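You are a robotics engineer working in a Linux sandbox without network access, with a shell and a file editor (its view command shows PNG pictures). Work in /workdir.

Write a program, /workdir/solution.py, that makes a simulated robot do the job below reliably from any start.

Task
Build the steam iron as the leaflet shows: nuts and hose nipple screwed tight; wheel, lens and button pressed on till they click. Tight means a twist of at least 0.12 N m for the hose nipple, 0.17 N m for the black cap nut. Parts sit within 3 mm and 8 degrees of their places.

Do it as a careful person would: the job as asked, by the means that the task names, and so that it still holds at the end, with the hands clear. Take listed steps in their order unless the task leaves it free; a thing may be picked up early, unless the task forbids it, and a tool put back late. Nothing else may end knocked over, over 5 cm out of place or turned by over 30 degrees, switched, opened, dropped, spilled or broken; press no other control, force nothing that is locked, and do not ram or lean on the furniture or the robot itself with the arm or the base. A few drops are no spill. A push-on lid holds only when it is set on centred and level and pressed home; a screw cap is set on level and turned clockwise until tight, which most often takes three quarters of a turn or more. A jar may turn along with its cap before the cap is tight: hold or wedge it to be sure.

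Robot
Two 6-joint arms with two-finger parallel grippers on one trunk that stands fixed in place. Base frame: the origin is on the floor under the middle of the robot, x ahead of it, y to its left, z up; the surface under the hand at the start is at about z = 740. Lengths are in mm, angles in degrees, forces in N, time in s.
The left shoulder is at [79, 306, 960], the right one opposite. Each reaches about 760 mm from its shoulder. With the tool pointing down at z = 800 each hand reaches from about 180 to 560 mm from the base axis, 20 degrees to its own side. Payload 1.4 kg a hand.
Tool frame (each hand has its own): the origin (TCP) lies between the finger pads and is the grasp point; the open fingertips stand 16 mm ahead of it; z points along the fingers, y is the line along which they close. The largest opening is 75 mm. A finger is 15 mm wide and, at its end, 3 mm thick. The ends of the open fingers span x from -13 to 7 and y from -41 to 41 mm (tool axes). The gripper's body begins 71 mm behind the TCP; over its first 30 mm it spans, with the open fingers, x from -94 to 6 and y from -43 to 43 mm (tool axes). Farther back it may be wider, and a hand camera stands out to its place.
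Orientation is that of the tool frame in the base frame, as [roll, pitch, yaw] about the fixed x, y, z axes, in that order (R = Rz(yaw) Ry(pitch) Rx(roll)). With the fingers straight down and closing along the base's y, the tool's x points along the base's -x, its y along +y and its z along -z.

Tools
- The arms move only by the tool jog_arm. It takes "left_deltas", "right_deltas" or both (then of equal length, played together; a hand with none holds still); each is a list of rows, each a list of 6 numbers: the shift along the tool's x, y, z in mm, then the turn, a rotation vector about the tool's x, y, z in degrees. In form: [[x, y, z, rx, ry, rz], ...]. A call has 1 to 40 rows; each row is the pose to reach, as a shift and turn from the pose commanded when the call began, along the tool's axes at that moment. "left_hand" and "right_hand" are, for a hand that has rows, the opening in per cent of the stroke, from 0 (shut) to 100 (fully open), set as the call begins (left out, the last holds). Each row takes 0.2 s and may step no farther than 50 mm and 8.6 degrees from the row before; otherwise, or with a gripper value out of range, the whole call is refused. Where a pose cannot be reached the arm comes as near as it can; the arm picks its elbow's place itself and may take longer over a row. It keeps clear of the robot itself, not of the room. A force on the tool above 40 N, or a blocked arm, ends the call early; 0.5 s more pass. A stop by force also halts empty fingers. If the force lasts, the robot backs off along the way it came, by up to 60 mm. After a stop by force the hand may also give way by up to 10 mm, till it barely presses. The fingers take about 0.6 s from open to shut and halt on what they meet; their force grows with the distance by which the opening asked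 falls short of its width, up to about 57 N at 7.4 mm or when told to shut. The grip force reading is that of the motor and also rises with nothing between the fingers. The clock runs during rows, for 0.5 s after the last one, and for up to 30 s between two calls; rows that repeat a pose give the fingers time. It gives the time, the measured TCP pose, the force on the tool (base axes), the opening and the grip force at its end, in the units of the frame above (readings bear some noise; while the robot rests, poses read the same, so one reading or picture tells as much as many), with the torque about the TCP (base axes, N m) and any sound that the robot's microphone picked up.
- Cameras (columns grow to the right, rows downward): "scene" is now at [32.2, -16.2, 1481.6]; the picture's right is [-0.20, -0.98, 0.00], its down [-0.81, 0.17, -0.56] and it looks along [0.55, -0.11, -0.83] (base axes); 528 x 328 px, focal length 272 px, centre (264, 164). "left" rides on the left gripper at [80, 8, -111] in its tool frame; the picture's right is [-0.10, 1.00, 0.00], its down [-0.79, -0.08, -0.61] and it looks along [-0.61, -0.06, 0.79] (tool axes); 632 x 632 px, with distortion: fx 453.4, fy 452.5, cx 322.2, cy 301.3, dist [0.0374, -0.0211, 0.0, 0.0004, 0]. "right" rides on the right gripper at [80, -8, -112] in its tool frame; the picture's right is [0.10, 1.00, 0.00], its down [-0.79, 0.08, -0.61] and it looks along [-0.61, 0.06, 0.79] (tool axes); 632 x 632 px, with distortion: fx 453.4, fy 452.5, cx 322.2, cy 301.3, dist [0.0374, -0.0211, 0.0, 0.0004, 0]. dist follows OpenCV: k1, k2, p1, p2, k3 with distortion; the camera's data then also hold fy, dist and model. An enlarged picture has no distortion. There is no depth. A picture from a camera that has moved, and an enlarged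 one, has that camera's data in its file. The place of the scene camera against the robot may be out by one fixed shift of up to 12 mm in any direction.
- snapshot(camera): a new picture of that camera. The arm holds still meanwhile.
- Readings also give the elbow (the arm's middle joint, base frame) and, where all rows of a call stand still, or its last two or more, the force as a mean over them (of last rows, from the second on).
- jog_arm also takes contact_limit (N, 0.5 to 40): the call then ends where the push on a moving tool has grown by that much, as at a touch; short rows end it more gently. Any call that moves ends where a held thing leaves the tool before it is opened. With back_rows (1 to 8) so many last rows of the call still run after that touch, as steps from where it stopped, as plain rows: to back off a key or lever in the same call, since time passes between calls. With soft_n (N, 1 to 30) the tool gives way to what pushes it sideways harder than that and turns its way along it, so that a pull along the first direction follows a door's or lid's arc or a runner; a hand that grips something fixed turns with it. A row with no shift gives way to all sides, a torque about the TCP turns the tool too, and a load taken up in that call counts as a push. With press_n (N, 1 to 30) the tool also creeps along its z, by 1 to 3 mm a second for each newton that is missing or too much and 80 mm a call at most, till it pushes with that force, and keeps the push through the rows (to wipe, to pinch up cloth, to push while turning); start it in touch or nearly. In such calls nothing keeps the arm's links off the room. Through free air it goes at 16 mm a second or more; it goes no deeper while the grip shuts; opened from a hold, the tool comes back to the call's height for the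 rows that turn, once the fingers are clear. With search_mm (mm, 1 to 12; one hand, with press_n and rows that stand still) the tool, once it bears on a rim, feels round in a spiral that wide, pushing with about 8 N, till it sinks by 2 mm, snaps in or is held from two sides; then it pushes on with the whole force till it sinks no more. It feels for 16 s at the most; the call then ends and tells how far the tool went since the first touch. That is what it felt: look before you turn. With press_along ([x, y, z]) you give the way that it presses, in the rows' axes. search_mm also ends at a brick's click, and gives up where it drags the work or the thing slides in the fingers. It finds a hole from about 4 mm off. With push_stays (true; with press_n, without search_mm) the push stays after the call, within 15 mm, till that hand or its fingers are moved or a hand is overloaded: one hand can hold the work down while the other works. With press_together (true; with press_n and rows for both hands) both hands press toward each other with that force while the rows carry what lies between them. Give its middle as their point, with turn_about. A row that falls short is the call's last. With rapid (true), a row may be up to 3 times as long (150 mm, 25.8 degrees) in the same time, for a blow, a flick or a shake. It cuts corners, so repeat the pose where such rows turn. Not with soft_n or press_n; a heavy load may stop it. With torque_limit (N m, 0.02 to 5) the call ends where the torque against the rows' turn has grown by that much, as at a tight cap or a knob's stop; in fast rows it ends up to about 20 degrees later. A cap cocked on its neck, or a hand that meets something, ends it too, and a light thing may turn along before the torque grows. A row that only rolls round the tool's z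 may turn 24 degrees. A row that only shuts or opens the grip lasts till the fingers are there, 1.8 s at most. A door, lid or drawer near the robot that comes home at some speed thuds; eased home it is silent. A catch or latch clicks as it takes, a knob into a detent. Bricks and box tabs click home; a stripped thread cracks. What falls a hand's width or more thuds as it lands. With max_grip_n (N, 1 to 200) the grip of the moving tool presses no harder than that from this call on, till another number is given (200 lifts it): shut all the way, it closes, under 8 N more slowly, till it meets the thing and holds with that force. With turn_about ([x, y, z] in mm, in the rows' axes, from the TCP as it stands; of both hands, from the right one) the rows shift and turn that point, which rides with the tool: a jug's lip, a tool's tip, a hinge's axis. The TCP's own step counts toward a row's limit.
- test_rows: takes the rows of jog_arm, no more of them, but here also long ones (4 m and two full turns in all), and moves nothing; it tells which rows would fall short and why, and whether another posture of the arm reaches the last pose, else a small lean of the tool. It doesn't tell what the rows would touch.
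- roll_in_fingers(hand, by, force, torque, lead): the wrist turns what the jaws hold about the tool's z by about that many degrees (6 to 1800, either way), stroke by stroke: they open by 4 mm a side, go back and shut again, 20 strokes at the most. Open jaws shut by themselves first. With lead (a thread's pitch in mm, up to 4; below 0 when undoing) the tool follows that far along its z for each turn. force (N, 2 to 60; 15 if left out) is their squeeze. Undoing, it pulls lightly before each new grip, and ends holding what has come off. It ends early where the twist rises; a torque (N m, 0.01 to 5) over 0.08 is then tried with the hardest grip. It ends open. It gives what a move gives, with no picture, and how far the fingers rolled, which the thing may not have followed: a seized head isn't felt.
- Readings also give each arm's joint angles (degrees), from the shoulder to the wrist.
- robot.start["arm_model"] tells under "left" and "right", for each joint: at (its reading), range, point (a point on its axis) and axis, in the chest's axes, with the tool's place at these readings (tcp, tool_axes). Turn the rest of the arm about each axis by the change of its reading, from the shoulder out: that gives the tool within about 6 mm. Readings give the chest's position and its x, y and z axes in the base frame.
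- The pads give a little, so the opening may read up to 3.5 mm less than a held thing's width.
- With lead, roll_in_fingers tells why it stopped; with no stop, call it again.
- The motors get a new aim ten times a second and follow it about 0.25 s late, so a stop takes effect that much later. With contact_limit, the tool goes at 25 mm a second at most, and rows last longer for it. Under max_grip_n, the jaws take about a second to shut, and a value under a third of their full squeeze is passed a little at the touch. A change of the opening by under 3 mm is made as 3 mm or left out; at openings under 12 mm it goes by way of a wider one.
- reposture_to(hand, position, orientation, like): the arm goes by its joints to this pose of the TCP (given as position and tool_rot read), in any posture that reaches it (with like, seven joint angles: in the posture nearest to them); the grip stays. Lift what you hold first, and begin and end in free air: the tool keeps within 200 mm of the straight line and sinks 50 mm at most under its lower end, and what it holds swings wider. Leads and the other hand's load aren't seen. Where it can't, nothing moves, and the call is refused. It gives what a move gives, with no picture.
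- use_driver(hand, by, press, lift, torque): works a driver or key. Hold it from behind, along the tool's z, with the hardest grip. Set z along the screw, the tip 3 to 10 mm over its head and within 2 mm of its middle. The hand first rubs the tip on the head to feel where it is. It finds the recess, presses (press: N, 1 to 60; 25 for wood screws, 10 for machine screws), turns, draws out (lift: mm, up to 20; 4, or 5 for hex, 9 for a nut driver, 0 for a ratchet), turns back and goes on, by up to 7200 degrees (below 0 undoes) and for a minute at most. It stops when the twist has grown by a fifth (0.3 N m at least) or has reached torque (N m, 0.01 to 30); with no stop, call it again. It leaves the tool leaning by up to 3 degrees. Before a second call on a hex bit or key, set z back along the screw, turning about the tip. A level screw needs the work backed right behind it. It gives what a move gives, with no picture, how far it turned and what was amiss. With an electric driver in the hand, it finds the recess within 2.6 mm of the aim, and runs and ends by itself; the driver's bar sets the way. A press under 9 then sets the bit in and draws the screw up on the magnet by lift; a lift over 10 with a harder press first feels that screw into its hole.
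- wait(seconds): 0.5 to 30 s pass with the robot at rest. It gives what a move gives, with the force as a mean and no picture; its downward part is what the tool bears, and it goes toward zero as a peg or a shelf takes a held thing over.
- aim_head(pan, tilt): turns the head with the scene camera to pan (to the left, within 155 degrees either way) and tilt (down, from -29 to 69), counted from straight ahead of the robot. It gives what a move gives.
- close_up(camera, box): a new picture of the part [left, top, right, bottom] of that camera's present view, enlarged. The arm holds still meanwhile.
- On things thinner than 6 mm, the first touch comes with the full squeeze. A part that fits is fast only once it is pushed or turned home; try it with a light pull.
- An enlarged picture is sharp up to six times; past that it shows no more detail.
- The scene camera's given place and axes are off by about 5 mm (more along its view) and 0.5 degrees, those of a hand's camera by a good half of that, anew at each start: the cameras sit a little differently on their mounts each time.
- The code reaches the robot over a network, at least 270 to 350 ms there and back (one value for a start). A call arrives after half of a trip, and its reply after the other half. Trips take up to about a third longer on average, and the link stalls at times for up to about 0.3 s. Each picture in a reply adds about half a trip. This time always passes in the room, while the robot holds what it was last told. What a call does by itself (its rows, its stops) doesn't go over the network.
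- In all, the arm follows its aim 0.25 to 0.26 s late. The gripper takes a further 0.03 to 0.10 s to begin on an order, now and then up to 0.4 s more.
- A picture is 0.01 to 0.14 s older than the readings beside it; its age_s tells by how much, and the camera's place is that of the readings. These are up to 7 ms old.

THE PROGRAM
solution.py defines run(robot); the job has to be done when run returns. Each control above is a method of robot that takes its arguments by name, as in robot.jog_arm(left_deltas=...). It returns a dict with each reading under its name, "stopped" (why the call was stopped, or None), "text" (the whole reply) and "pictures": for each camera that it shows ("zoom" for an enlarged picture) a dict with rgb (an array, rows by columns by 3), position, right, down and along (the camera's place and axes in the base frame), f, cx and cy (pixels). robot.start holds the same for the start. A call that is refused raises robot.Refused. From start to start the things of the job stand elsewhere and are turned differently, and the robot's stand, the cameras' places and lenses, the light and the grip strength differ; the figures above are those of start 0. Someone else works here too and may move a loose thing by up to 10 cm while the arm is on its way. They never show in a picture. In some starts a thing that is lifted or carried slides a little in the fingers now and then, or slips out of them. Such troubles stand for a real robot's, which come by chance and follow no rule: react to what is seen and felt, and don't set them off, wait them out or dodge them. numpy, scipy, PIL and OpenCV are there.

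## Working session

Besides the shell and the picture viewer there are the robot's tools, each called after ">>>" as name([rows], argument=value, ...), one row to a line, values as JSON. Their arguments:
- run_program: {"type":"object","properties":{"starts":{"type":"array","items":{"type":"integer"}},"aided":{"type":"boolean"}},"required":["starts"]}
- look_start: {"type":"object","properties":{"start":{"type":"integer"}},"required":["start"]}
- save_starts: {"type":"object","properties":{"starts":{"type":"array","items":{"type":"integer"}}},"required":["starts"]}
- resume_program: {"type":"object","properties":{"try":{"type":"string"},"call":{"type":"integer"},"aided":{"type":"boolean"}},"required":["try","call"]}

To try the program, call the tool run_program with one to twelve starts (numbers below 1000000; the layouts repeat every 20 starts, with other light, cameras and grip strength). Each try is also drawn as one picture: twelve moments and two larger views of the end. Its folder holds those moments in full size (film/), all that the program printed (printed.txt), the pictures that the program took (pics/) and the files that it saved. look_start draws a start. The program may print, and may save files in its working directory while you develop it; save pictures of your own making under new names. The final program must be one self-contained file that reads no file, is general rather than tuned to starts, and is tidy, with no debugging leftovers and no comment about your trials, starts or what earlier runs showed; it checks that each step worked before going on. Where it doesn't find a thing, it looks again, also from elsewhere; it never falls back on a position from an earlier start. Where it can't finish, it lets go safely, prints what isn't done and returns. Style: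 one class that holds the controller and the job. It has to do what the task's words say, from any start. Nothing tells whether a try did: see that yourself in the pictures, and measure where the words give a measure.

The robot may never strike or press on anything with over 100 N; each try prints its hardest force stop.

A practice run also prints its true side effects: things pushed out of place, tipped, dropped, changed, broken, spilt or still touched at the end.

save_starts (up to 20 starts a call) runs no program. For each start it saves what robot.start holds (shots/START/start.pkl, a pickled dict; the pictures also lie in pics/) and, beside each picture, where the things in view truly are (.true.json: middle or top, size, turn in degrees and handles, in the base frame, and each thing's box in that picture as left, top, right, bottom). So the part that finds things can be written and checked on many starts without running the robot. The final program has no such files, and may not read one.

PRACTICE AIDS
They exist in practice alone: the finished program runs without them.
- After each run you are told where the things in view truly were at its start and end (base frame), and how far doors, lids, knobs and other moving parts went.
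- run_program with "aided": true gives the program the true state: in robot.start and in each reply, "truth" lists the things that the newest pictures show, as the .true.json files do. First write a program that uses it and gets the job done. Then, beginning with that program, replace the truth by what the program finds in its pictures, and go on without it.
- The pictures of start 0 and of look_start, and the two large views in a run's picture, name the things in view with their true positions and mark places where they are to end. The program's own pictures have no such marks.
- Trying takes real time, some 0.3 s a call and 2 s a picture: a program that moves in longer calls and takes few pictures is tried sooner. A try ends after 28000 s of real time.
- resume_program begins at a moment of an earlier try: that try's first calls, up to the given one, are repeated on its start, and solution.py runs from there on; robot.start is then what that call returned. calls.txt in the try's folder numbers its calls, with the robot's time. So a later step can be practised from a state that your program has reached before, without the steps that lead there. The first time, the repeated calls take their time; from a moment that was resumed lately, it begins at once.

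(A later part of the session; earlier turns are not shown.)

View /tmp/a.png

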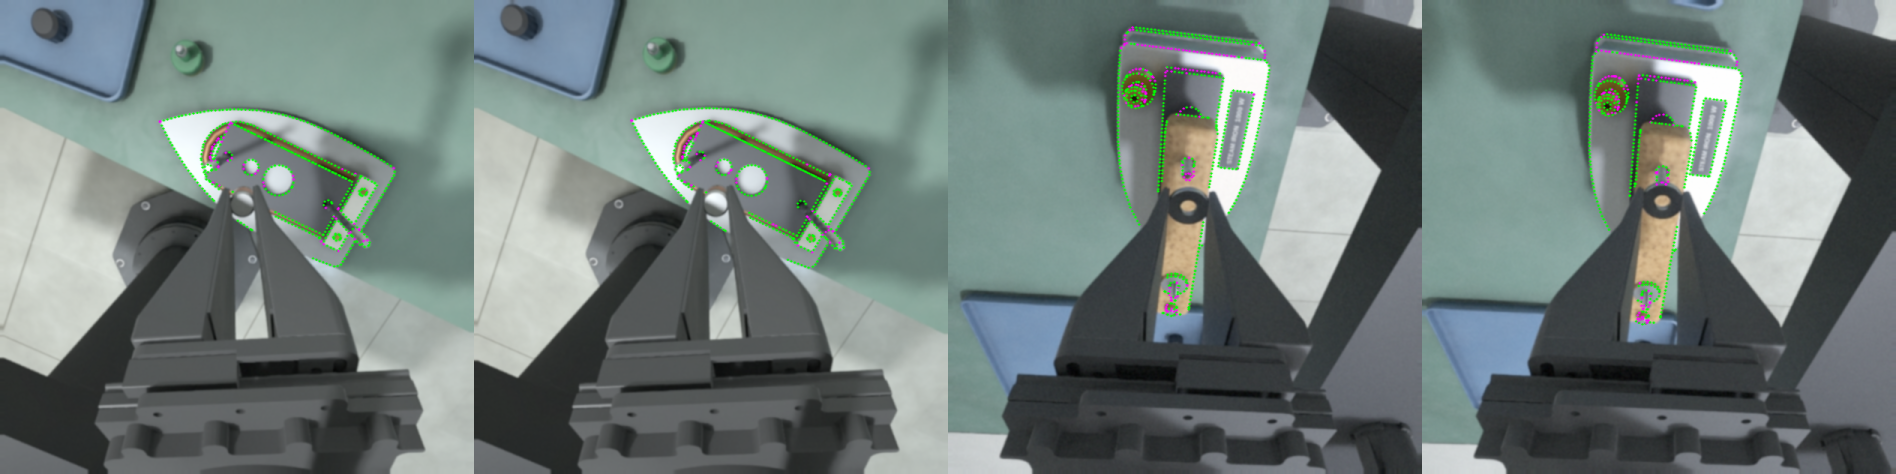

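```bash
cd /workdir && ls && wc -l src/*.py && cat src/h_robot.py | sed -n 1,420p
```

```text
dev
mk.sh
pics
res.sh
runs
shots
solution.py
src
src_v1
src_v2
src_v3
src_v4
src_v5
src_v6
src_v7
src_v8
start0
   167 src/a_geom.py
    94 src/b_shapes.py
   263 src/c_vision.py
    37 src/d_gripper.py
    71 src/e_parts.py
   206 src/f_survey.py
   174 src/g_plan.py
   131 src/g_rescue.py
  1276 src/h_robot.py
   193 src/z_dev.py
  2612 total


# ----------------------------------------------------------------------------- the controller and the job

CLEAR = STUD_TOP + 20
# How far a part that would hide the iron is held to the side while the iron is sought.
ASIDE = {'cover': 95, 'handle': 45}
# Where a part is aimed, from its seat, in one trial after the other, and how much of the earlier misses is made up for.
TRIALS = ((0, 0, 0), (0, 0, 0.6), (0, 0, 0), (0, 0, 0.9), (0.8, 0, 0.3), (-0.4, 0.7, 0.3), (-0.4, -0.7, 0.3))
# The force in N that takes a part home, by the way that its step ends.
PUSH = {'snap': 24, 'push': 16, 'screw': 4}
# For each joint: how far it trails its command, how far it hangs off it, and its play against the motor.
FRICTION = np.radians([[0.62, 0], [1.3, -0.22], [0.87, -0.19], [0.84, 0], [0.85, 0], [0.77, 0]])
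PLAY = np.radians([0.18, 0.03, 0.03, 0.1, 0.11, 0.07])
# With the elbow below this angle the arm follows its command less well.
STRETCHED = np.radians(42)
# The weight of the heavier parts in N, and how far each joint gives under a N mm.
WEIGHT = {'element': 1.4, 'plate': 1.9, 'cover': 2.7, 'handle': 0.6}
GIVE = 1e-3 / np.array([80, 80, 80, 10, 10, 10])
# The most that friction in the wrist adds to the reading of a twist, in N m.
WRIST_DRAG = 0.17
# The readings' error: a pose that holds only nearby, offsets of the joints, and a shift of the whole arm.
NEARBY = spread(1.2, 1.2, 1.2, 0.35, 0.35, 0.35)
ERROR = block_diag(NEARBY, np.radians(1.6) ** 2 * np.eye(6), np.diag([100.0, 100.0, 9.0]))


class IronBuilder:
    def __init__(self, robot):
        self.robot, self.reading = robot, robot.start
        self.command = {hand: self.read(hand) for hand in SIDE}
        self.angles = {hand: joints(hand, self.read(hand)) for hand in SIDE}
        self.error, self.error_doubt = {}, {}
        self.doubt_readings()
        self.friction = {hand: FRICTION.copy() for hand in SIDE}
        self.friction_doubt = {hand: np.tile(np.radians(0.18) ** 2 * np.eye(2), (6, 1, 1)) for hand in SIDE}
        self.frames, self.shapes, self.doubts = {}, {}, {}
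        self.fixtures, self.views = [(ROBOT, np.eye(4))], {}
        self.edge = self.top = self.bare = self.station = None
        self.parked, self.watching, self.unladen, self.hold = set(), set(), {}, None
        self.disturbed, self.trouble_at = set(), np.array([400.0, 0.0, TABLE])
        self.done, self.snapped, self.let_go_at = 0, False, 0.0

    # ------------------------------------------------------------------------- the arms

    def call(self, tool, **arguments):
        reply = getattr(self.robot, tool)(**arguments)
        self.snapped |= re.search('heard:.*(snap|click)', reply['text']) is not None
        if 'left_position' in reply:
            self.reading = reply
            for hand in SIDE:
                motors = joints(hand, self.read(hand))
                self.angles[hand] = self.angles[hand].clip(motors - PLAY, motors + PLAY)
        return reply

    def read(self, hand):
        R = Rotation.from_euler('xyz', self.reading[hand + '_tool_rot'], degrees=True)
        return pose(self.reading[hand + '_position'], R.as_matrix())

    def width(self, hand):
        return self.reading[hand + '_gripper_width']

    def doubt_readings(self):
        for hand in SIDE:
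            self.error[hand], self.error_doubt[hand] = np.zeros(len(ERROR)), ERROR.copy()

    def tool(self, hand, error=None):
        """Where the tool truly is, as far as the readings' error is known."""
        error = self.error[hand] if error is None else error
        return pose(error[12:]) @ nudged(forward(hand, self.angles[hand] + error[6:12]), error[:6])

    def aim(self, hand, T):
        """What the joints read when the tool is truly at T."""
        error, T = self.error[hand], np.array(T)
        T[..., :3, 3] -= error[:3] + error[12:]
        T[..., :3, :3] = Rotation.from_rotvec(-error[3:6]).as_matrix() @ T[..., :3, :3]
        return joints(hand, T) - error[6:12]

    def effort(self, hand, T):
        return strain(self.aim(hand, T))

    def sag(self, hand, angles):
        """How far the joints give under what the hand holds."""
        return sum(WEIGHT.get(kind_of(name), 0) * slopes(lambda q: forward(hand, q) @ self.frames[name][1], angles)[2]
                   for name in self.carried(hand)) * GIVE

    def resync(self, hand):
        """Makes the command known again after a call that chose its own end."""
        angles = self.angles[hand] + self.friction[hand][:, 1] + self.sag(hand, self.angles[hand])
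        T = forward(hand, angles.clip(JOINT_LOW - 0.05, JOINT_HIGH + 0.05))
        self.command[hand] = self.read(hand)
        with contextlib.suppress(self.robot.Refused):
            self.call('reposture_to', hand=hand, position=T[:3, 3].tolist(),
                      orientation=Rotation.from_matrix(T[:3, :3]).as_euler('xyz', degrees=True).tolist())
            self.command[hand] = T

    def jog(self, hand, poses, opening=None, **options):
        """Commands these poses, a row each, and gives the last reply."""
        rows, last = [], self.command[hand]
        for T in poses:
            change = gap(last, T)
            rows += [nudged(last, share * change) for share in np.linspace(0, 1, int(span(change) / 48) + 2)[1:]]
            last = T
        if opening is not None:
            options[hand + '_hand'] = float(np.clip(opening / 0.75, 0, 100))
        for first in range(0, len(rows), 40):
            twists = [pose_twist(inverse(self.command[hand]) @ T) for T in rows[first:first + 40]]
            options[hand + '_deltas'] = [np.r_[t[:3], np.degrees(t[3:])].round(3).tolist() for t in twists]
            reply = self.call('jog_arm', **options)
            self.command[hand] = rows[first + len(twists) - 1]
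            if 'out of reach' in reply['text']:
                reply = dict(reply, stopped='out of reach')
            if reply['stopped']:
                self.resync(hand)
                break
        self.parked.discard(hand)
        self.watching.discard(hand)
        return reply

    def drive(self, hand, goals, opening=None, learn=True, **options):
        """Takes the joints through their goals, leading each by its friction band."""
        band, hang = self.friction[hand].T
        start = self.angles[hand]
        reached, sense, commands = start, np.zeros(6), []
        for goal in goals:
            driven = np.abs(goal - reached) > np.where((goal - reached) * sense > 0, 0, np.radians(0.12))
            self.angles[hand] = np.where(driven & ((goal - reached) * sense < 0), reached, self.angles[hand])
            sense = np.where(driven, np.sign(goal - reached), sense)
            reached = np.where(driven, goal, reached)
            commands.append(forward(hand, reached + sense * band + hang + self.sag(hand, reached)))
        reply = self.jog(hand, commands + commands[-1:], opening, **options)
        if learn and not reply['stopped'] and reached[2] > STRETCHED:
            lag = joints(hand, self.command[hand]) - self.angles[hand] - self.sag(hand, reached)
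            earlier = goals[-4] if len(goals) > 3 else start
            for k in np.flatnonzero(np.abs(reached - earlier) > np.radians(0.5)):
                sight, doubt = np.array([sense[k], 1.0]), self.friction_doubt[hand][k]
                variance = sight @ doubt @ sight + np.radians(0.2) ** 2
                gain, bound = doubt @ sight / variance, 2 * np.sqrt(variance)
                self.friction[hand][k] += gain * np.clip(lag[k] - sight @ self.friction[hand][k], -bound, bound)
                doubt += np.diag(np.radians([0.02, 0.04]) ** 2) - np.outer(gain, sight @ doubt)
        return reply

    def follow(self, hand, *legs, speed=42.0, last=1.5, opening=None, **options):
        """Runs along legs of true poses and slows down between them."""
        goals = []
        for leg in legs:
            path = self.aim(hand, leg).clip(JOINT_LOW - 0.03, JOINT_HIGH + 0.03)
            goals += paced(hand, path, speed, last if leg is legs[-1] else 8.0)
        reply = self.drive(hand, goals, opening, **options)
        if reply['stopped']:
            raise RuntimeError('the %s arm was stopped: %s' % (hand, reply['stopped']))
        return reply

    def move(self, hand, goal, **options):
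        return self.follow(hand, line(self.tool(hand), goal), **options)

    def miss(self, hand, goal, point, long=False, swinging=False):
        """The weighted error of a point that rides with the tool, and how the joints change it.

        With swinging, it is the error that is left once the shoulder has taken the point to the goal's height.
        """
        J = slopes(lambda angles: forward(hand, angles) @ pose(point), self.angles[hand])
        if swinging:
            J[:2] -= np.outer(J[:2, 1] / J[2, 1], J[2])
        J *= np.array([1, 1, 0.15 if swinging else 0.45, 20, 20, 48 if long else 4])[:, None]
        return J @ (self.aim(hand, goal) - self.angles[hand]), J

    def settle(self, hand, goal, tolerance, *measure):
        """Corrects what friction left over, with those joints that do it best."""
        short = np.zeros(6)
        for _ in range(5):
            miss, J = self.miss(hand, goal, *measure)
            if np.linalg.norm(miss) < tolerance:
                return
            scatter = (J ** 2).sum(0) * np.radians([0.1, 0.18, 0.25, 0.18, 0.13, 0.14]) ** 2
            ways = []
            for chosen in map(np.array, list(itertools.product((False, True), repeat=6))[1:]):
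                step, part = np.zeros(6), J[:, chosen]
                step[chosen] = np.linalg.solve(part.T @ part + 300 * np.eye(chosen.sum()), miss @ part)
                step = (self.angles[hand] + step).clip(JOINT_LOW - 0.03, JOINT_HIGH + 0.03) - self.angles[hand]
                ways.append((((miss - J @ step) ** 2).sum() + 0.6 * scatter[chosen].sum() + 300 * step @ step, step))
            step = min(ways, key=lambda way: way[0])[1]
            run_up = np.sign(step) * np.maximum(np.abs(step), np.radians(0.55))
            shares = (0.6, 0.3, 0) if np.allclose(run_up, step) else (1, 1, 0.6, 0.3, 0)
            end = self.angles[hand] + step + short * (short * step > 0)
            self.drive(hand, [end - share * run_up for share in shares])
            if end[2] < STRETCHED:
                short = np.where(step, end - self.angles[hand], short).clip(-0.02, 0.02)

    def carried(self, hand):
        return [name for name in self.shapes if self.frames[name][0] == hand]

    def aloft(self, hand, T, height, fits=lambda T: True):
        """T raised to a height, and drawn in as far as it takes for the arm to reach it and for it to fit."""
        T = lifted(T, max(height - T[2, 3], 0))
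        inward = pose(-4 * unit((T[:3, 3] - arm_base(hand)) * [1, 1, 0]))
        for _ in range(60):
            if self.aim(hand, T)[2] > JOINT_LOW[2] and fits(T):
                break
            T = inward @ T
        return T

    def route(self, hand, goal):
        """The legs of a way up, over everything, past the leaflet and down to the goal."""
        bulk = np.vstack([gripper_shape(75)['skin']]
                         + [apply(self.frames[name][1], self.shapes[name]['skin']) for name in self.carried(hand)])
        tall = solid_world([body for body in self.fixtures if body[0] is LEAFLET] or [(ROBOT, np.eye(4))])['solids']
        start = self.tool(hand)
        height = TABLE + CLEAR - min((bulk @ T[2, :3]).min() for T in (start, goal))
        up, down = ([self.aloft(hand, T, z) for z in np.linspace(T[2, 3], max(height, T[2, 3]), 20)]
                    for T in (start, goal))
        over = [self.aloft(hand, forward(hand, q), height, lambda T: distance(tall, apply(T, bulk), 15) >= 15)
                for q in np.linspace(joints(hand, up[-1]), joints(hand, down[-1]), 40)]
        over = up[-1:] + over + down[-1:]
        return [leg for leg in (up, over, down[::-1]) if leg is over or span(gap(leg[0], leg[-1])) > 1]

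    def travel(self, hand, goal, opening=None):
        self.park(OTHER[hand])
        self.follow(hand, *self.route(hand, goal), opening=opening)
        self.renew_nearby(hand)

    def renew_nearby(self, hand):
        """Drops that part of the readings' error which held only where the hand was."""
        self.error[hand][:6] = self.error_doubt[hand][:6] = self.error_doubt[hand][:, :6] = 0
        self.error_doubt[hand][:6, :6] = NEARBY

    def park(self, hand):
        """Takes an arm out of the other's way and out of the head camera's view; what it holds stays over the table."""
        if hand in self.parked:
            return
        place = np.array([130, 590 * SIDE[hand], 950])
        if self.carried(hand):
            places = spots((self.edge[0, 3] + 110,), np.arange(520, 100, -20) * SIDE[hand], 950)
            place = next((point for point in places if lies_on(self.top, point + circle(90, 0, 8))), places[-1])
        self.follow(hand, *self.route(hand, self.aloft(hand, tool_pose(place, bearing(hand, place)), 0)), last=8.0)
        self.parked.add(hand)

    def rise(self, hand, height):
        T = self.tool(hand)
        self.follow(hand, [self.aloft(hand, T, z) for z in np.linspace(T[2, 3], height, 20)], speed=25.0, last=5.0)

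    def push(self, hand, force, **options):
        """Pushes straight down for a moment."""
        self.call('jog_arm', press_n=force, press_along=(-self.read(hand)[2, :3]).tolist(), **options,
                  **{hand + '_deltas': [[0] * 6] * 10})
        self.resync(hand)

    def set_fingers(self, hand, opening):
        self.jog(hand, [self.command[hand]], opening)

    def relax(self, hand):
        """Stops pushing."""
        self.drive(hand, [self.angles[hand]])

    def open_fingers(self, hand, opening):
        if hand in self.unladen:
            self.friction[hand], self.friction_doubt[hand] = self.unladen.pop(hand)
        self.relax(hand)
        self.set_fingers(hand, opening)

    # ------------------------------------------------------------------------- the eyes

    def where(self, name):
        return world_pose(self.frames, name)

    def add(self, name, parent, T, doubt):
        self.frames[name], self.shapes[name], self.doubts[name] = (parent, T), SHAPES[kind_of(name)], doubt

    def forget(self, name):
        del self.frames[name], self.shapes[name], self.doubts[name]
        self.disturbed.discard(name)

    def loose(self):
        return [name for name in self.shapes if self.frames[name][0] is None and name != IRON]

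    def assembly(self):
        return [name for name in self.shapes if IRON in lineage(self.frames, name)]

    def world(self, without=()):
        """Everything that stands on the table, as one shape."""
        return solid_world(self.fixtures + [(shape, self.where(name)) for name, shape in self.shapes.items()
                                            if name not in without and self.frames[name][0] not in SIDE])

    def tray_under(self, point):
        for shape, T in self.fixtures:
            if shape is TRAY and (np.abs(apply(inverse(T), point)[:2]) < (160, 133)).all():
                return T
        return None

    def floor(self, point):
        return TABLE if self.tray_under(point) is None else TRAY_FLOOR

    def find_mount(self, hand):
        """Places a hand's camera on its tool by the fingers that it sees."""
        picture, camera = self.robot.start['pictures'][hand], hand + ' camera'
        frames = {hand: (None, np.eye(4)), camera: (hand, inverse(self.read(hand)) @ camera_pose(picture))}
        view = make_view(picture, camera)
        self.frames.update(fit(frames, {hand: finger_outline(self.width(hand))}, [(view, hand)],
                               {camera: spread(3, 3, 3, 0.3, 0.3, 0.3)}, [(view, [hand])])[0])

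    def find_mounts(self):
        for hand in SIDE:
            self.find_mount(hand)

    def snapshot(self, camera):
        picture = self.call('snapshot', camera=camera)['pictures'][camera]
        self.views[camera] = make_view(picture, camera + ' camera')
        return picture

    def enlarge(self, camera, point, zoom):
        """A close-up about a point."""
        view, size = self.views[camera], self.views[camera]['size']
        corner = (project(view, self.where(view['frame']), point)[0] - size / zoom / 2).clip(0, size - size / zoom)
        return make_view(self.close_up(camera, corner, size / zoom), view['frame'])

    def close_up(self, camera, corner, size):
        box = np.r_[corner, corner + size].round(1).tolist()
        return self.call('close_up', camera=camera, box=box)['pictures']['zoom']

    def in_view(self, view, name):
        uv, local = project(view, self.where(view['frame']), apply(self.where(name), self.shapes[name]['skin']))
        inside = (uv > 0).all(1) & (uv < view['size']).all(1) & (local[:, 2] > 40) & (local[:, 2] < 1000)
        return inside.mean() > 0.1

    def error_slopes(self, hand):
        """How the tool moves, along its own axes, with each part of the readings' error."""
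        back = self.tool(hand)[:3, :3].T
        return block_diag(back, back) @ slopes(lambda error: self.tool(hand, error), self.error[hand])

    def leeway(self, name):
        """How far a body may have been pushed, or have slid in the fingers."""
        parent, T = self.frames[name]
        if parent in SIDE:
            return carried_doubt(inverse(T), spread(3, 0.3, 3, 1, 6, 1))
        yaw = 4 * (kind_of(name) in LONG)
        return spread(1, 1, 4, 1, 1, yaw / 4) if parent else spread(6, 6, 0, 0, 0, yaw)

    def drift(self, name):
        """How far a frame may get from where it was seen, by the next look."""
        if name == 'scene camera':
            return spread(0.6, 0.6, 0.6, 0.05, 0.05, 0.05)
        long, parent = kind_of(name) in LONG, self.frames[name][0]
        if parent is None:
            return spread(0.6, 0.6, 0, 0, 0, 0.3 * long)
        if parent == IRON:
            return spread(0.2, 0.2, 0.05, 0.03, 0.03, 0.15 * long)
        return spread(0.2, 0.2, 0.2, 0.15, 0.3, 0.15)

    def look(self, hand, wanted, spot=None, zoom=3.0):
        """Fits the hand and all that it sees to new pictures, and tells whether the wanted bodies were found.

        A spot is also seen enlarged: from the hand, from the head, and from the other hand if that is a witness.
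        """
        self.frames.update({arm: (None, self.tool(arm)) for arm in SIDE})
        error, doubt, G = self.error[hand], self.error_doubt[hand], self.error_slopes(hand)
        doubt[:6, :6] += NEARBY / 12
        self.snapshot(hand)
        views, arms = [self.views[hand]], [hand]
        if spot is not None:
            arms += self.watching - {hand}
            views += [self.enlarge(arm, spot, zoom) for arm in arms] + [self.enlarge('scene', spot, 6)]
        priors = {arm: self.error_slopes(arm) @ self.error_doubt[arm] @ self.error_slopes(arm).T for arm in arms}
        shapes = {**self.shapes, **{arm: gripper_shape(round(self.width(arm))) for arm in SIDE}}
        sights = [(view, name) for view in views for name in self.shapes
                  if self.frames[name][0] in (None, IRON, hand) and self.in_view(view, name)]
        searches = []
        for view in views:
            names = sorted((name for seen_in, name in sights if seen_in is view),
                           key=lambda name: -len(shapes[name]['skin']))
            searches += [(view, [name for name in names if self.frames[name][0] != hand])]
            searches += [(view, [name]) for name in names if view is views[0] and self.frames[name][0] != IRON
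                         or self.frames[name][0] == hand and kind_of(name) in LONG]
        trusting = [(view, names) for view, names in searches if names != self.carried(hand)]
        moving = {frame for view, name in sights for frame in lineage(self.frames, name) + [view['frame']]}
        results, own = [], self.loose() + [IRON] * (wanted == [IRON])
        for shifted, sought in (((), searches), ((), trusting), (wanted, searches))[::1 if self.carried(hand) else 2]:
            free = {name: self.doubts[name] + (self.leeway(name) if name in shifted else 0)
                    for name in sorted(moving & set(self.doubts))}
            frames, support, doubts = fit(self.frames, shapes, sights, {**priors, **free}, sought)
            shares = [share_found(frames, sights, support, name, hand + ' camera' if name in own else None)
                      for name in wanted]
            self.note(hand, frames, shapes, sights, support, shares)  #dev
            results.append((min(shares) - 0.03 * bool(shifted), frames, doubts))
            if min(shares) > 0.6:
                break
        share, frames, doubts = max(results, key=lambda result: result[0])
        if share > 0.43:
            aside = set(self.loose()) - set(wanted)
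            self.frames.update({name: frame for name, frame in frames.items() if name not in aside})
            gain = doubt @ G.T @ np.linalg.inv(priors[hand])
            doubt -= gain @ (priors[hand] - doubts[hand]) @ gain.T
            for _ in range(3):
                error += gain @ pose_twist(inverse(self.tool(hand)) @ frames[hand][1])
            self.doubts.update({name: left + self.drift(name)
                                for name, left in doubts.items() if name not in {*SIDE, *aside}})
        return share > 0.43

    def find(self, hand, wanted, spot=None, zoom=3.0):
        """Looks, and if need be looks closer; it is a setback if the wanted bodies are not found."""
        last = wanted[-1]
        closer = apply(self.where(last), self.shapes[last]['skin'].mean(0)), 1.8 if kind_of(last) in LONG else 3.0
        if not (self.look(hand, wanted, spot, zoom) or spot is None and self.look(hand, wanted, *closer)):
            raise RuntimeError('the %s is not seen where it was' % ' or the '.join(map(kind_of, wanted)))

    def viewpoints(self, hand, point, distance, tilts, aside=0):
        """The tool poses that point at a point from a distance, or so far aside of it, the easiest first."""
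        tools = np.array([tool_pose(point, yaw, tilt) @ pose((aside, 0, -distance))
                          for yaw in np.radians(range(0, 360, 10)) for tilt in np.radians(tilts)])
        efforts, world = self.effort(hand, tools) + np.abs(self.aim(hand, tools)[:, 4:]).sum(1) / 4, self.world()
        return [tools[k] for k in np.argsort(efforts)
                if np.isfinite(efforts[k]) and clearance(gripper_shape(75), tools[k], world, 30) >= 30]

    def call_witness(self, hand):
        """Has the other hand watch the iron from the side, while this one works over it."""
        other = OTHER[hand]
        centre, gripper = apply(self.where(IRON), (0, 0, STEPS[self.done][2] - 20)), gripper_shape(75)
        busy = solid_world([(gripper, self.tool(hand)), (WORKROOM, self.where(IRON))])
        head_ray = unit((centre - self.where('scene camera')[:3, 3])[:2])

        def cost(T):
            eye = apply(T, self.frames[other + ' camera'][1][:3, 3])
```

```bash
cd /workdir && sed -n 420,860p src/h_robot.py
```

```text
            eye = apply(T, self.frames[other + ' camera'][1][:3, 3])
            back = inverse(self.tool(hand))
            hidden = blocked(gripper, apply(back, eye), apply(back, [centre]), 10)
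            return self.effort(other, T) + 2 * abs(T[:2, 2] @ head_ray) + 2 * T[2, 2] ** 2 + 5 * hidden[0]

        tools = [T for distance in (240, 290) for T in self.viewpoints(other, centre, distance, (40, 52))
                 if (T[1, 3] - centre[1]) * SIDE[other] > 100 and clearance(gripper, T, busy, 45) >= 45]
        if tools and other not in self.watching:
            self.log('witness', min(tools, key=cost)[:3, 2:].T, np.degrees(self.aim(other, min(tools, key=cost))))  #dev
            self.follow(other, *self.route(other, min(tools, key=cost)), opening=75)
            self.renew_nearby(other)
            if self.look(other, [IRON], centre, 1.8):
                self.watching.add(other)

    def head_map(self):
        """A map of the table within the arms' reach, from enlarged head pictures."""
        for hand in SIDE:
            self.park(hand)
        self.call('aim_head', pan=0, tilt=58)
        head, size = camera_pose(self.snapshot('scene')), self.views['scene']['size']
        self.frames['scene camera'], self.doubts['scene camera'] = (None, head), spread(7, 7, 7, 0.5, 0.5, 0.5)
        uv = project(self.views['scene'], head, spots((190, 850), (-680, 680), TRAY_FLOOR))[0]
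        low, high, tile = uv.min(0).clip(0), uv.max(0).clip(None, size), size / 4
        counts = np.ceil((high - low) / (tile - 3)).astype(int)
        corners = itertools.product(*(np.linspace(a, b, n) for a, b, n in zip(low, high - tile, counts)))
        return table_map([self.close_up('scene', corner, tile) for corner in corners], head)

    def survey(self):
        """Finds the table's edge, the trays, the leaflet, the iron and the parts that are still loose."""
        view, camera = self.head_map()
        colours = colour_maps(view['image'])
        bench = max(blobs(colours['ground'] > 0.5, 9, 0), key=cv2.contourArea)
        free = cv2.fillConvexPoly(np.zeros(view['image'].shape[:2], np.uint8), cv2.convexHull(bench), 1)
        self.edge = near_edge(bench)
        self.fixtures = [(ROBOT, np.eye(4))] + [(TRAY, T) for T in find_trays(colours, camera[:3, 3])]
        paper = (np.maximum(colours['white'], colours['steel']) > 0.5) & (free > 0)
        for outline in sorted((b for b in blobs(paper, 15, 8000) if b[:, 1].min() < 100), key=len)[-1:]:
            self.fixtures.append((LEAFLET, near_edge(outline)))
            beyond = apply(inverse(near_edge(outline)), map_points(*outline.T[::-1]))[:, 0] > -4
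            cv2.fillConvexPoly(free, cv2.convexHull(outline[beyond]), 0)
        before = [(kind_of(name), self.where(name)[:2, 3]) for name in self.loose() if name not in self.disturbed]
        first, self.top = IRON not in self.shapes, free.copy()
        for name in self.loose():
            self.forget(name)
        if not self.find_iron(view, camera) and not any(self.find_iron(*other) for other in self.hand_maps()):
            raise RuntimeError('the iron was not found')
        for name in self.assembly():
            paint(free, view, camera, self.where(name), self.shapes[name], 0)
        for kind in SWATCHES:
            names = [name for name in names_of(kind) if name not in self.shapes]
            z = TRAY_FLOOR + RIB_HEIGHT * (kind == 'washer')
            guesses = likely_poses(view, camera, colours, kind, z, free > 0, len(names) + 2) if names else []
            found = sorted((refined(view, camera, kind, T, score, {}) for score, T in guesses),
                           key=lambda found: -found[0])
            self.log('survey', kind, [(round(float(score), 2), T[:2, 3].round().tolist()) for score, T in found]) if names else 0  #dev
            for name, (score, T) in zip(names, found):
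                if score > 0.3:
                    paint(free, view, camera, T, SHAPES[kind], 0)
                    self.add_loose(name, T, camera[:3, 3])
        self.disturbed = {name for name in self.loose() if not first and not any(
            kind == kind_of(name) and np.linalg.norm(place - self.where(name)[:2, 3]) < 10 for kind, place in before)}
        self.bare = cv2.blur(np.where(free, colours['ground'], 1) * self.top, (15, 15)) > 0.4

    def find_iron(self, view, camera):
        """Seeks the iron on a map, by its large parts and where it stood last; tells whether it was found."""
        fitted = {name: self.frames[name][1] for name in self.assembly() if name != IRON}
        marks = {kind_of(name): T for name, T in fitted.items() if kind_of(name) in ('cover', 'handle')}
        guesses, colours = [(0.6, self.where(IRON))] if IRON in self.shapes else [], colour_maps(view['image'])
        for kind, place in (marks or {IRON: np.eye(4)}).items():
            found = likely_poses(view, camera, colours, kind, TABLE + place[2, 3], self.top > 0, 4)
            guesses += [(0.6 if fitted else score, lifted(T, -place[2, 3])) for score, T in found]
        found = [refined(view, camera, IRON, T, score, fitted) for score, T in guesses]
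        self.log('survey iron', [(round(float(score), 2), T[:2, 3].round().tolist(), round(np.degrees(yaw_of(T)))) for score, T in found])  #dev
        score, T = max(found, key=lambda found: found[0], default=(0, None))
        if score < (0.25 if fitted else 0.44):
            return False
        self.add(IRON, None, T, spread(3, 3, 0.1, 0.05, 0.05, 2))
        return True

    def add_loose(self, name, T, eye):
        """Takes note of a part that was seen from eye as if it stood in a tray."""
        tray, on_rib = self.tray_under(T[:3, 3]), kind_of(name) == 'washer'
        if tray is None:
            T, on_rib = pose((T[:3, 3] - eye) * (TABLE - T[2, 3]) / (T[2, 3] - eye[2])) @ T, False
        if on_rib:
            self.fixtures.append((RIB, level(T[:3, 3], yaw_of(tray))))
        self.add(name, None, T, spread(3, 3, 4 if on_rib else 0.1, 0.05, 0.05, 2 * (kind_of(name) in LONG)))

    def hand_maps(self):
        """Maps of the table from a hand: over the place of the last trouble, the iron, the middle and the trays."""
        iron = [self.where(name)[:3, 3] for name in self.assembly()[:1]]
        trays = [T[:3, 3] for shape, T in self.fixtures if shape is TRAY]
        for place in [self.trouble_at, *iron, apply(self.edge, (230, 0, 0)), *trays]:
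            hand = self.approach(np.r_[place[:2], TABLE], 200)
            if hand:
                self.snapshot(hand)
                self.frames[hand] = (None, self.tool(hand))
                picture = self.close_up(hand, np.zeros(2), self.views[hand]['size'])
                view, camera = table_map([picture], self.where(hand + ' camera'))
                seen = view['seen'].astype(np.uint8)
                paint(seen, view, camera, self.tool(hand), dict(hulls=gripper_shape(75, 0.08)['hulls'][:8]), 0)
                yield dict(view, seen=seen > 0), camera

    def approach(self, point, distance, without=()):
        """Gives the hand that does it with most ease a free view of a point; gives that hand, or None."""
        ways, world = [], self.world(without)
        for hand, extra in itertools.product([hand for hand in SIDE if not self.carried(hand)], (0, 50, 110)):
            away = distance + extra
            for T in self.viewpoints(hand, point, away, (-13, 0, 13, 24, 35), away / 2 - 24)[:60]:
                eye = apply(T, self.frames[hand + ' camera'][1][:3, 3])
                hidden = blocked(world, eye, point + circle(10, 6, 6), 0).mean()
                slant = max(unit(eye - point)[2] ** -2, 1.25)
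                cost = self.effort(hand, T) + extra / 40 + 2 * (hand in self.parked) + 12 * hidden + 4 * slant
                ways.append((cost, hand, T))
        if ways:
            _, hand, T = min(ways, key=lambda way: way[0])
            self.travel(hand, T, 75)
            return hand
        return None

    def search(self, name):
        """Seeks a part that may lie anywhere and anyhow, by its colours, and tells whether it was found."""
        kind, world, refuted = kind_of(name), self.world(), []
        for view, camera in itertools.chain([self.head_map()], self.hand_maps()):
            colours, eye, found = colour_maps(view['image']), camera[:3, 3], []
            evidence = np.max([colours[tint] for tint in tints_of(kind)], 0) * self.top * view['seen']
            known = np.ones(evidence.shape, np.float32)
            for other in self.shapes:
                if tints_of(kind) & tints_of(kind_of(other)):
                    paint(known, view, camera, self.where(other), self.shapes[other], 0.2)
            for shape, T in self.fixtures:
                if shape is LEAFLET:
                    paint(known, view, camera, T, shape, 0)
            evidence = (evidence * cv2.erode(known, np.ones((9, 9), np.uint8))).astype(np.float32)
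            for pixel in peaks(evidence, radius_of(SHAPES[kind]), 8):
                target = map_points(pixel[1], pixel[0])
                floor = support_along(world, eye, np.r_[target[:2], self.floor(target)])
                guesses = covering_poses(view, camera, evidence, kind, pixel, floor)
                found.append((guesses[0][0] - np.linalg.norm((target - self.trouble_at)[:2]) / 2000, guesses))
            self.log('search', name, [(round(float(score), 2), guesses[0][1][:3, 3].round().tolist()) for score, guesses in found])  #dev
            for score, guesses in sorted(found, key=lambda found: -found[0])[:4]:
                place = apply(guesses[0][1], middle_of(SHAPES[kind]))
                if score > 0.08 and sum(np.linalg.norm(place - other) < 25 for other in refuted) < 2:
                    if self.examine(name, [guess[1:] for guess in guesses[:60]]):
                        return True
                    refuted.append(place)
        return False

    def examine(self, name, guesses):
        """Looks at a loose part from nearby, finds which of the guessed poses it has, and tells whether it is there."""
        kind, shape = kind_of(name), SHAPES[kind_of(name)]
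        self.add(name, None, guesses[0][0], resting_doubt(*guesses[0]))
        self.disturbed.discard(name)
        centre, zoom = apply(guesses[0][0], middle_of(shape)), 1.5 if kind in LONG else 2.5
        hand = self.approach(centre, 45 + radius_of(shape), [name])
        if hand:
            self.frames.update({arm: (None, self.tool(arm)) for arm in SIDE})
            self.snapshot(hand)
            views = [self.views[hand], self.enlarge(hand, centre, zoom), self.enlarge('scene', centre, 4)]
            prior = self.error_slopes(hand) @ self.error_doubt[hand] @ self.error_slopes(hand).T
            self.keep(hand, name, views, guesses, prior)  #dev
            shapes, sights = {**self.shapes, hand: gripper_shape(75)}, [(view, name) for view in views]
            fits = [fit({**self.frames, name: (None, T)}, shapes, sights, {hand: prior, name: resting_doubt(T, flat)},
                        [(view, [name]) for view in views]) for T, flat in guesses]
            shares, counts = np.moveaxis([support for _, support, _ in fits], 2, 0)
            scores = 0.2 + ((shares - 0.2) * counts / (np.median(counts, 0) + 15)).mean(1)
            scores += [0.04 * flat + 0.04 * (T[2, 2] > 0.85) - 0.04 * (T[2, 2] < -0.85 and kind in LONG)
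                       for T, flat in guesses]
            T, flat = fits[scores.argmax()][0][name][1], guesses[scores.argmax()][1]
            self.log('examine', name, ['%.2f:%d%s' % (scores[k], np.degrees(lean_of(fits[k][0][name][1])), 'F' * int(guesses[k][1])) for k in np.argsort(-scores)[:9]], T[:3, 2:].T)  #dev
            self.truth_of(name)  #dev
            self.add(name, None, T, resting_doubt(T, flat) / 4)
            if scores.max() > 0.53 and self.look(hand, [name], centre, zoom):
                return True
        self.forget(name)
        return False

    # ------------------------------------------------------------------------- choosing the way

    def part_for(self, index):
        """The part for a step: the one that is under way, or else the nearest of its kind, set upright if it fell."""
        kind = KINDS[index]
        for _ in range(8):
            names = [name for name in self.shapes if kind_of(name) == kind]
            begun = [name for name in names if self.frames[name][0] in SIDE or name in self.assembly()[index + 1:]]
            loose = sorted((name for name in names if self.frames[name][0] is None),
                           key=lambda name: self.where(name)[0, 3])
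            if begun:
                return begun[0]
            if not loose:
                if not self.search(min(set(names_of(kind)) - set(names))):
                    raise RuntimeError('no %s was found' % kind)
                continue
            name, T = loose[0], self.where(loose[0])
            if name in self.disturbed:
                self.trouble_at = middle = apply(T, middle_of(self.shapes[name]))
                floor = np.r_[middle[:2], self.floor(middle)]
                if lean_of(T) < 0.8:
                    guesses = [(lying(self.shapes[name], R, floor), flat) for R, flat in attitudes(kind, [yaw_of(T)])]
                    self.examine(name, guesses)
                else:
                    self.forget(name)
            elif lean_of(T) > np.radians(1.5) or T[2, 3] > self.floor(T[:3, 3]) + 14:
                self.set_upright(name)
            else:
                return name
        raise RuntimeError('the %s does not stand upright' % kind)

    def takings(self, name):
        """By hand, hold and spin: the cost of gripping a part where it stands."""
        grips, widths, costs, _ = holds(kind_of(name))
        tools = self.where(name) @ spins(kind_of(name)) @ grips[:, None]
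        world, fixtures = self.world(), self.world(self.shapes)
        efforts = {hand: self.effort(hand, tools) + self.effort(hand, lifted(tools, 12)) for hand in SIDE}
        room = np.full(tools.shape[:2], np.inf)
        for k in zip(*np.nonzero(np.isfinite(np.minimum(*efforts.values())))):
            room[k] = costs[k[0]] + crowding(tools[k], opening_for(widths[k[0]], 5.5), world, TABLE)
            room[k] += crowding(tools[k], widths[k[0]], fixtures, TABLE) if np.isfinite(room[k]) else 0
        return {hand: room + efforts[hand] for hand in SIDE}

    def puttings(self, index, irons):
        """By hand, pose of the iron, hold and spin: the cost of putting a step's part on."""
        tools, costs = seatings(index)
        able = np.isfinite(costs)
        low = irons[:, None] @ tools[able]
        high = lifted(low, CLEAR - STEPS[index][1][2])
        body = (low[..., 0, :] @ np.c_[cuboid((-94, 108), (-40, 40), (-110,)), np.ones(4)].T).min(-1)
        allowed = np.where(body > 180, costs[able], np.inf)
        result = {hand: np.full((len(irons), *costs.shape), np.inf) for hand in SIDE}
        for hand in SIDE:
            result[hand][:, able] = allowed + self.effort(hand, low) + self.effort(hand, high)
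        return result

    def choose_station(self):
        """The place of the iron at which the remaining steps are done with the least strain."""
        now, world = self.where(IRON), self.world(self.assembly())
        places = [self.edge @ level((x, y - self.edge[1, 3], 0), np.radians(yaw))
                  for x in range(55, 240, 20) for y in range(-240, 241, 20) for yaw in range(-180, 180, 15)]
        places = [T for T in places if apply(inverse(self.edge) @ T, SHAPES[IRON]['skin'])[:, 0].min() > -8]
        places = np.array([now] + [T for T in places if clearance(SHAPES[IRON], T, world, 15) >= 15])
        total = np.array([0] + [(8 if self.done else 2) + 0.3 * abs(wrap(yaw_of(T) - yaw_of(now))) for T in places[1:]])
        for index in range(self.done, len(STEPS)):
            kind, putting = STEPS[index][0], self.puttings(index, places)
            ways = [8 + (holds(kind)[2] + putting[hand].min(2)).min(1) for hand in SIDE]
            for name in [name for name in self.loose() if kind_of(name) == kind][:1]:
                ways += [(taking.min(1) + putting[hand].min(2)).min(1) for hand, taking in self.takings(name).items()]
            total += np.min(ways, 0).clip(None, 60)
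            if kind in TIGHT:
                total += 20 / (0.3 + np.max([(putting[hand][:, 0] < 4).sum(1) for hand in SIDE], 0))
        self.log('station cost', total[0], total.min())  #dev
        return places[total.argmin()]

    def choose_way(self, name):
        """The cost, hand, hold and spin for taking a part straight to its seat."""
        taking, putting = self.takings(name), self.puttings(self.done, self.where(IRON)[None])
        totals = {hand: taking[hand] + putting[hand][0].min(1)[:, None] for hand in SIDE}
        return min((total.min(), hand, *np.unravel_index(total.argmin(), total.shape))
                   for hand, total in totals.items())

    def free_places(self, name):
        """By place and spin: the poses in which a part can stand on the bare table or in a tray."""
        kind, shape, world = kind_of(name), self.shapes[name], self.world([name])
        places = [level((x, y, self.floor((x, y, 0))), yaw) for x in range(240, 620, 30) for y in range(-630, 631, 30)
                  for yaw in np.radians(range(0, 360, 20) if kind in LONG else [0])]
        places = [T for T in places if lies_on(self.bare, apply(T, shape['skin'][::5]))
                  and clearance(shape, T, world, 22) >= 22
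                  and apply(inverse(self.edge) @ T, shape['skin'])[:, 0].min() > 20]
        return np.reshape(places, (-1, 1, 4, 4)) @ spins(kind)

    def choose_stop(self, name, taking, putting=None):
        """The cost, hand, hold and place for setting a part down on the bare table, on its way to its seat.

        taking and putting give, by hand and hold, what the ways to this stop and from it cost at their other ends.
        """
        kind, now, places = kind_of(name), self.where(name), self.free_places(name)
        (grips, widths, costs, _), world = holds(kind), self.world([name])
        index = max(self.done, KINDS.index(kind))
        if putting is None:
            putting = {hand: cost[0].min(1) for hand, cost in self.puttings(index, self.where(IRON)[None]).items()}
        tools = places[:, None] @ grips[:, None]
        efforts = {hand: self.effort(hand, tools) + self.effort(hand, lifted(tools, 50)) for hand in SIDE}
        onward = np.min([efforts[hand] + (costs + putting[hand])[:, None] for hand in SIDE], 0)
        best, far = (np.inf,), np.linalg.norm(places[:, 0, :2, 3] - now[:2, 3], axis=1) / 300
        for hand in SIDE:
            arrival = efforts[hand] + taking[hand][:, None]
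            totals = arrival.min((1, 2)) + onward.min((1, 2)) + far
            for k in np.argsort(totals):
                if totals[k] < best[0]:
                    both = [np.unravel_index(cost[k].argmin(), cost[k].shape) for cost in (arrival, onward)]
                    hold, spin = both[0]
                    room = sum(crowding(tools[k][way], opening_for(widths[way[0]], 5.5), world, TABLE) for way in both)
                    best = min(best, (totals[k] + room, hand, hold, places[k, spin]), key=lambda way: way[0])
        return best

    def choose_release(self, name, ways):
        """The cost, hand, grip, width and pose for letting go of a part so that it stands or can be stood up next.

        ways lists the cost, hand, grip and width for each way to hold it.
        """
        kind, world, places = kind_of(name), self.world([name]), self.free_places(name).reshape(-1, 4, 4)
        far = np.linalg.norm(places[:, :2, 3] - self.where(name)[:2, 3], axis=1) / 300
        radii = np.array([np.linalg.norm((places[:, :3, 3] - arm_base(hand))[:, :2], axis=1) for hand in SIDE])
        far += np.abs(radii - 400).min(0) / 100
        options = []
        for cost, hand, grip, width in ways:
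            for T, extra, stands in releases(kind, grip, width):
                middle, tools = apply(T, middle_of(self.shapes[name])), places @ T @ grip
                again = places @ tool_pose(middle, np.arctan2(-T[1, 2], -T[0, 2]), np.radians(42)) @ pose(-PAD)
                totals = cost + extra + far + self.effort(hand, tools) + self.effort(hand, lifted(tools, 50))
                if not stands and kind not in LONG:
                    totals += np.min([self.effort(arm, again) for arm in SIDE], 0)
                options += [(totals[k], hand, grip, width, places[k] @ T, [] if stands or kind in LONG else [again[k]])
                            for k in np.argsort(totals)[:150] if np.isfinite(totals[k])]
        best = (np.inf,)
        for total, hand, grip, width, T, again in sorted(options, key=lambda option: option[0])[:4000]:
            if total < best[0]:
                floor = self.floor(T[:3, 3]) - 4
                total += sum(crowding(tool, opening_for(width, 6), world, floor) for tool in [T @ grip] + again)
                best = min(best, (total, hand, grip, width, T), key=lambda way: way[0])
        return best

    # ------------------------------------------------------------------------- carrying

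    def take(self, hand, name, hold, spin):
        """Grips a part that stands on the table or in a tray."""
        grips, widths, _, _ = holds(kind_of(name))
        self.frames[name] = (None, self.where(name) @ spins(kind_of(name))[spin])
        self.grasp(hand, name, grips[hold], widths[hold])
        self.hold = hold

    def grasp(self, hand, name, grip, width):
        """Brings the tool to a pose in a loose part's frame, by sight, and shuts the fingers."""
        kind, T = kind_of(name), self.where(name) @ grip
        out = unit(UP - T[2, 1] * T[:3, 1])
        rise = ((apply(self.where(name), self.shapes[name]['skin']) - T[:3, 3]) @ out).max() + 22

        def over(T, height):
            return self.aloft(hand, pose(out * height) @ T, 0)

        def above():
            G, T = self.error_slopes(hand)[:3], self.where(name) @ grip
            margin = min(3 * np.sqrt(np.trace(G @ self.error_doubt[hand] @ G.T)), 60)
            back = over(T @ pose(-margin * UP), rise)
            room = clearance(gripper_shape(round(width) + 11), back, self.world(), 12)
            return back if room >= 12 else over(T, rise + margin)

        self.travel(hand, above(), opening_for(width, 5.5))
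        for _ in range(3):
            self.find(hand, [name], self.where(name)[:3, 3] if kind == 'washer' else None)
            if span(gap(self.tool(hand), above())) < 16:
                break
            self.move(hand, above())
        goal, floor = self.where(name) @ grip, self.floor(self.where(name)[:3, 3])
        goal = lifted(goal, max(floor - 0.5 - apply(goal, fingertips(width))[:, 2].min(), 0))
        path = [over(goal, height) for height in np.linspace(rise, 0, 12)]
        self.move(hand, path[0], speed=14.0)
        self.settle(hand, path[0], 2.5, PAD)
        self.follow(hand, path, speed=14.0)
        self.settle(hand, goal, 1.4, PAD)
        if self.tool(hand)[2, 3] > goal[2, 3] + 4:
            raise RuntimeError('the fingers did not get down to the %s' % kind)
        self.set_fingers(hand, 0)
        if not max(width - 4, 1.5) < self.width(hand) < width + 2.5:
            raise RuntimeError('the %s was missed' % kind)
        self.hold, self.unladen[hand] = None, (self.friction[hand].copy(), self.friction_doubt[hand].copy())
        self.friction_doubt[hand][1:5, 1, 1] += np.radians(0.4) ** 2 * (kind in LONG)
        slid = (inverse(self.where(name) @ grip) @ self.tool(hand))[:3, 3] * [1, 0, 1]
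        self.add(name, hand, inverse(grip @ pose(slid)), carried_doubt(grip, spread(1.5, 0.3, 1.5, 0.8, 3, 0.8)))

    def set_down(self, hand, name, place):
        """Lowers a held part to a place on the table, and lets go of it."""
        self.move(hand, self.aloft(hand, lifted(place, -2) @ inverse(self.frames[name][1]), 0), speed=6.0, learn=False)
        self.add(name, None, place, spread(6, 6, 0, 0, 0, 5 * (kind_of(name) in LONG)))
        self.open_fingers(hand, opening_for(self.width(hand), 12 if name == IRON else 6))
        self.rise(hand, apply(place, self.shapes[name]['skin'])[:, 2].max() + 40)

    def stop_over(self, hand, name, place):
        """Carries a held part to a place on the table."""
        self.travel(hand, lifted(place, 35) @ inverse(self.frames[name][1]))
        self.look(hand, [name])
        self.settle(hand, lifted(place, 35) @ inverse(self.frames[name][1]), 4.0, PAD)
        self.set_down(hand, name, place)
        if self.hold is None:
            self.disturbed.add(name)
        else:
            self.find(hand, [name])

    def set_upright(self, name):
        """Picks up a part that has fallen or is hemmed in, and sets it down as nearly upright as the gripper allows."""
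        kind, T, world, ways = kind_of(name), self.where(name), self.world([name]), []
        floor, whole = self.floor(T[:3, 3]), self.world()
        for grip, width, cost in zip(*clutches(kind)):
            tool = T @ grip
            if tool[2, 2] < -0.55 and abs(tool[2, 1]) < (0.6 if kind in LONG else 0.14):
                rise = max(floor - 0.5 - apply(tool, fingertips(width))[:, 2].min(), 0)
                tool = lifted(tool, rise)
                efforts = {hand: self.effort(hand, tool) + self.effort(hand, lifted(tool, 25)) for hand in SIDE}
                if min(efforts.values()) < np.inf and (rise < 5 or kind == 'washer'):
                    cost += crowding(tool, opening_for(width, 5.5), whole, floor - 2)
                    cost += crowding(tool, width, world, floor - 2) if np.isfinite(cost) else 0
                    cost += rise / 3 + 8 * tool[2, 1] ** 2 + (np.pi - lean_of(tool)) ** 2
                    cost += np.linalg.norm(grip[:2, 3]) / 25 * (kind in LONG)
                    ways += [(cost + efforts[hand], hand, inverse(T) @ tool, width)
                             for hand in SIDE if cost + efforts[hand] < np.inf]
        way = self.choose_release(name, sorted(ways, key=lambda way: way[0])[:120])
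        self.log('upright', name, len(ways), *way[:2], *([np.degrees(np.pi - lean_of(T @ way[2])), np.degrees(lean_of(way[4])), way[4][:3, 3]] if len(way) > 1 else []))  #dev
        if not np.isfinite(way[0]):
            raise RuntimeError('the %s cannot be picked up where it lies' % kind)
        _, hand, grip, width, place = way
        self.grasp(hand, name, grip, width)
        self.stop_over(hand, name, place)

    def relay(self, name, limit=np.inf, putting=None):
        """Moves a loose part to a better place on the table if that costs less than limit; tells whether it did."""
        taking = self.takings(name)
        way = self.choose_stop(name, {hand: taking[hand].min(1) for hand in SIDE}, putting)
        self.log('stop', *way[:3], way[-1][:2, 3] if len(way) > 1 else '')  #dev
        if way[0] < limit:
            _, hand, hold, place = way
            self.take(hand, name, hold, taking[hand][hold].argmin())
            self.stop_over(hand, name, place)
        return way[0] < limit

    def fetch(self):
        """Takes up the part for this step, by way of a stop on the table if it is hemmed in or the arms are spared."""
        for stops in range(4):
            name = self.part_for(self.done)
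            cost, hand, hold, spin = self.choose_way(name)
            self.log('way', name, cost, hand, hold, spin)  #dev
            if cost < 9 or stops > 1 and np.isfinite(cost) or stops == 3:
                break
            if not self.relay(name, cost - 4):
                if np.isfinite(cost):
                    break
                self.set_upright(name)
        if not np.isfinite(cost):
            raise RuntimeError('the %s cannot be brought to its seat' % kind_of(name))
        self.take(hand, name, hold, spin)

    def rake(self, hand, name):
        """Draws a part that stands too far off nearer, in the loop of the element."""
```

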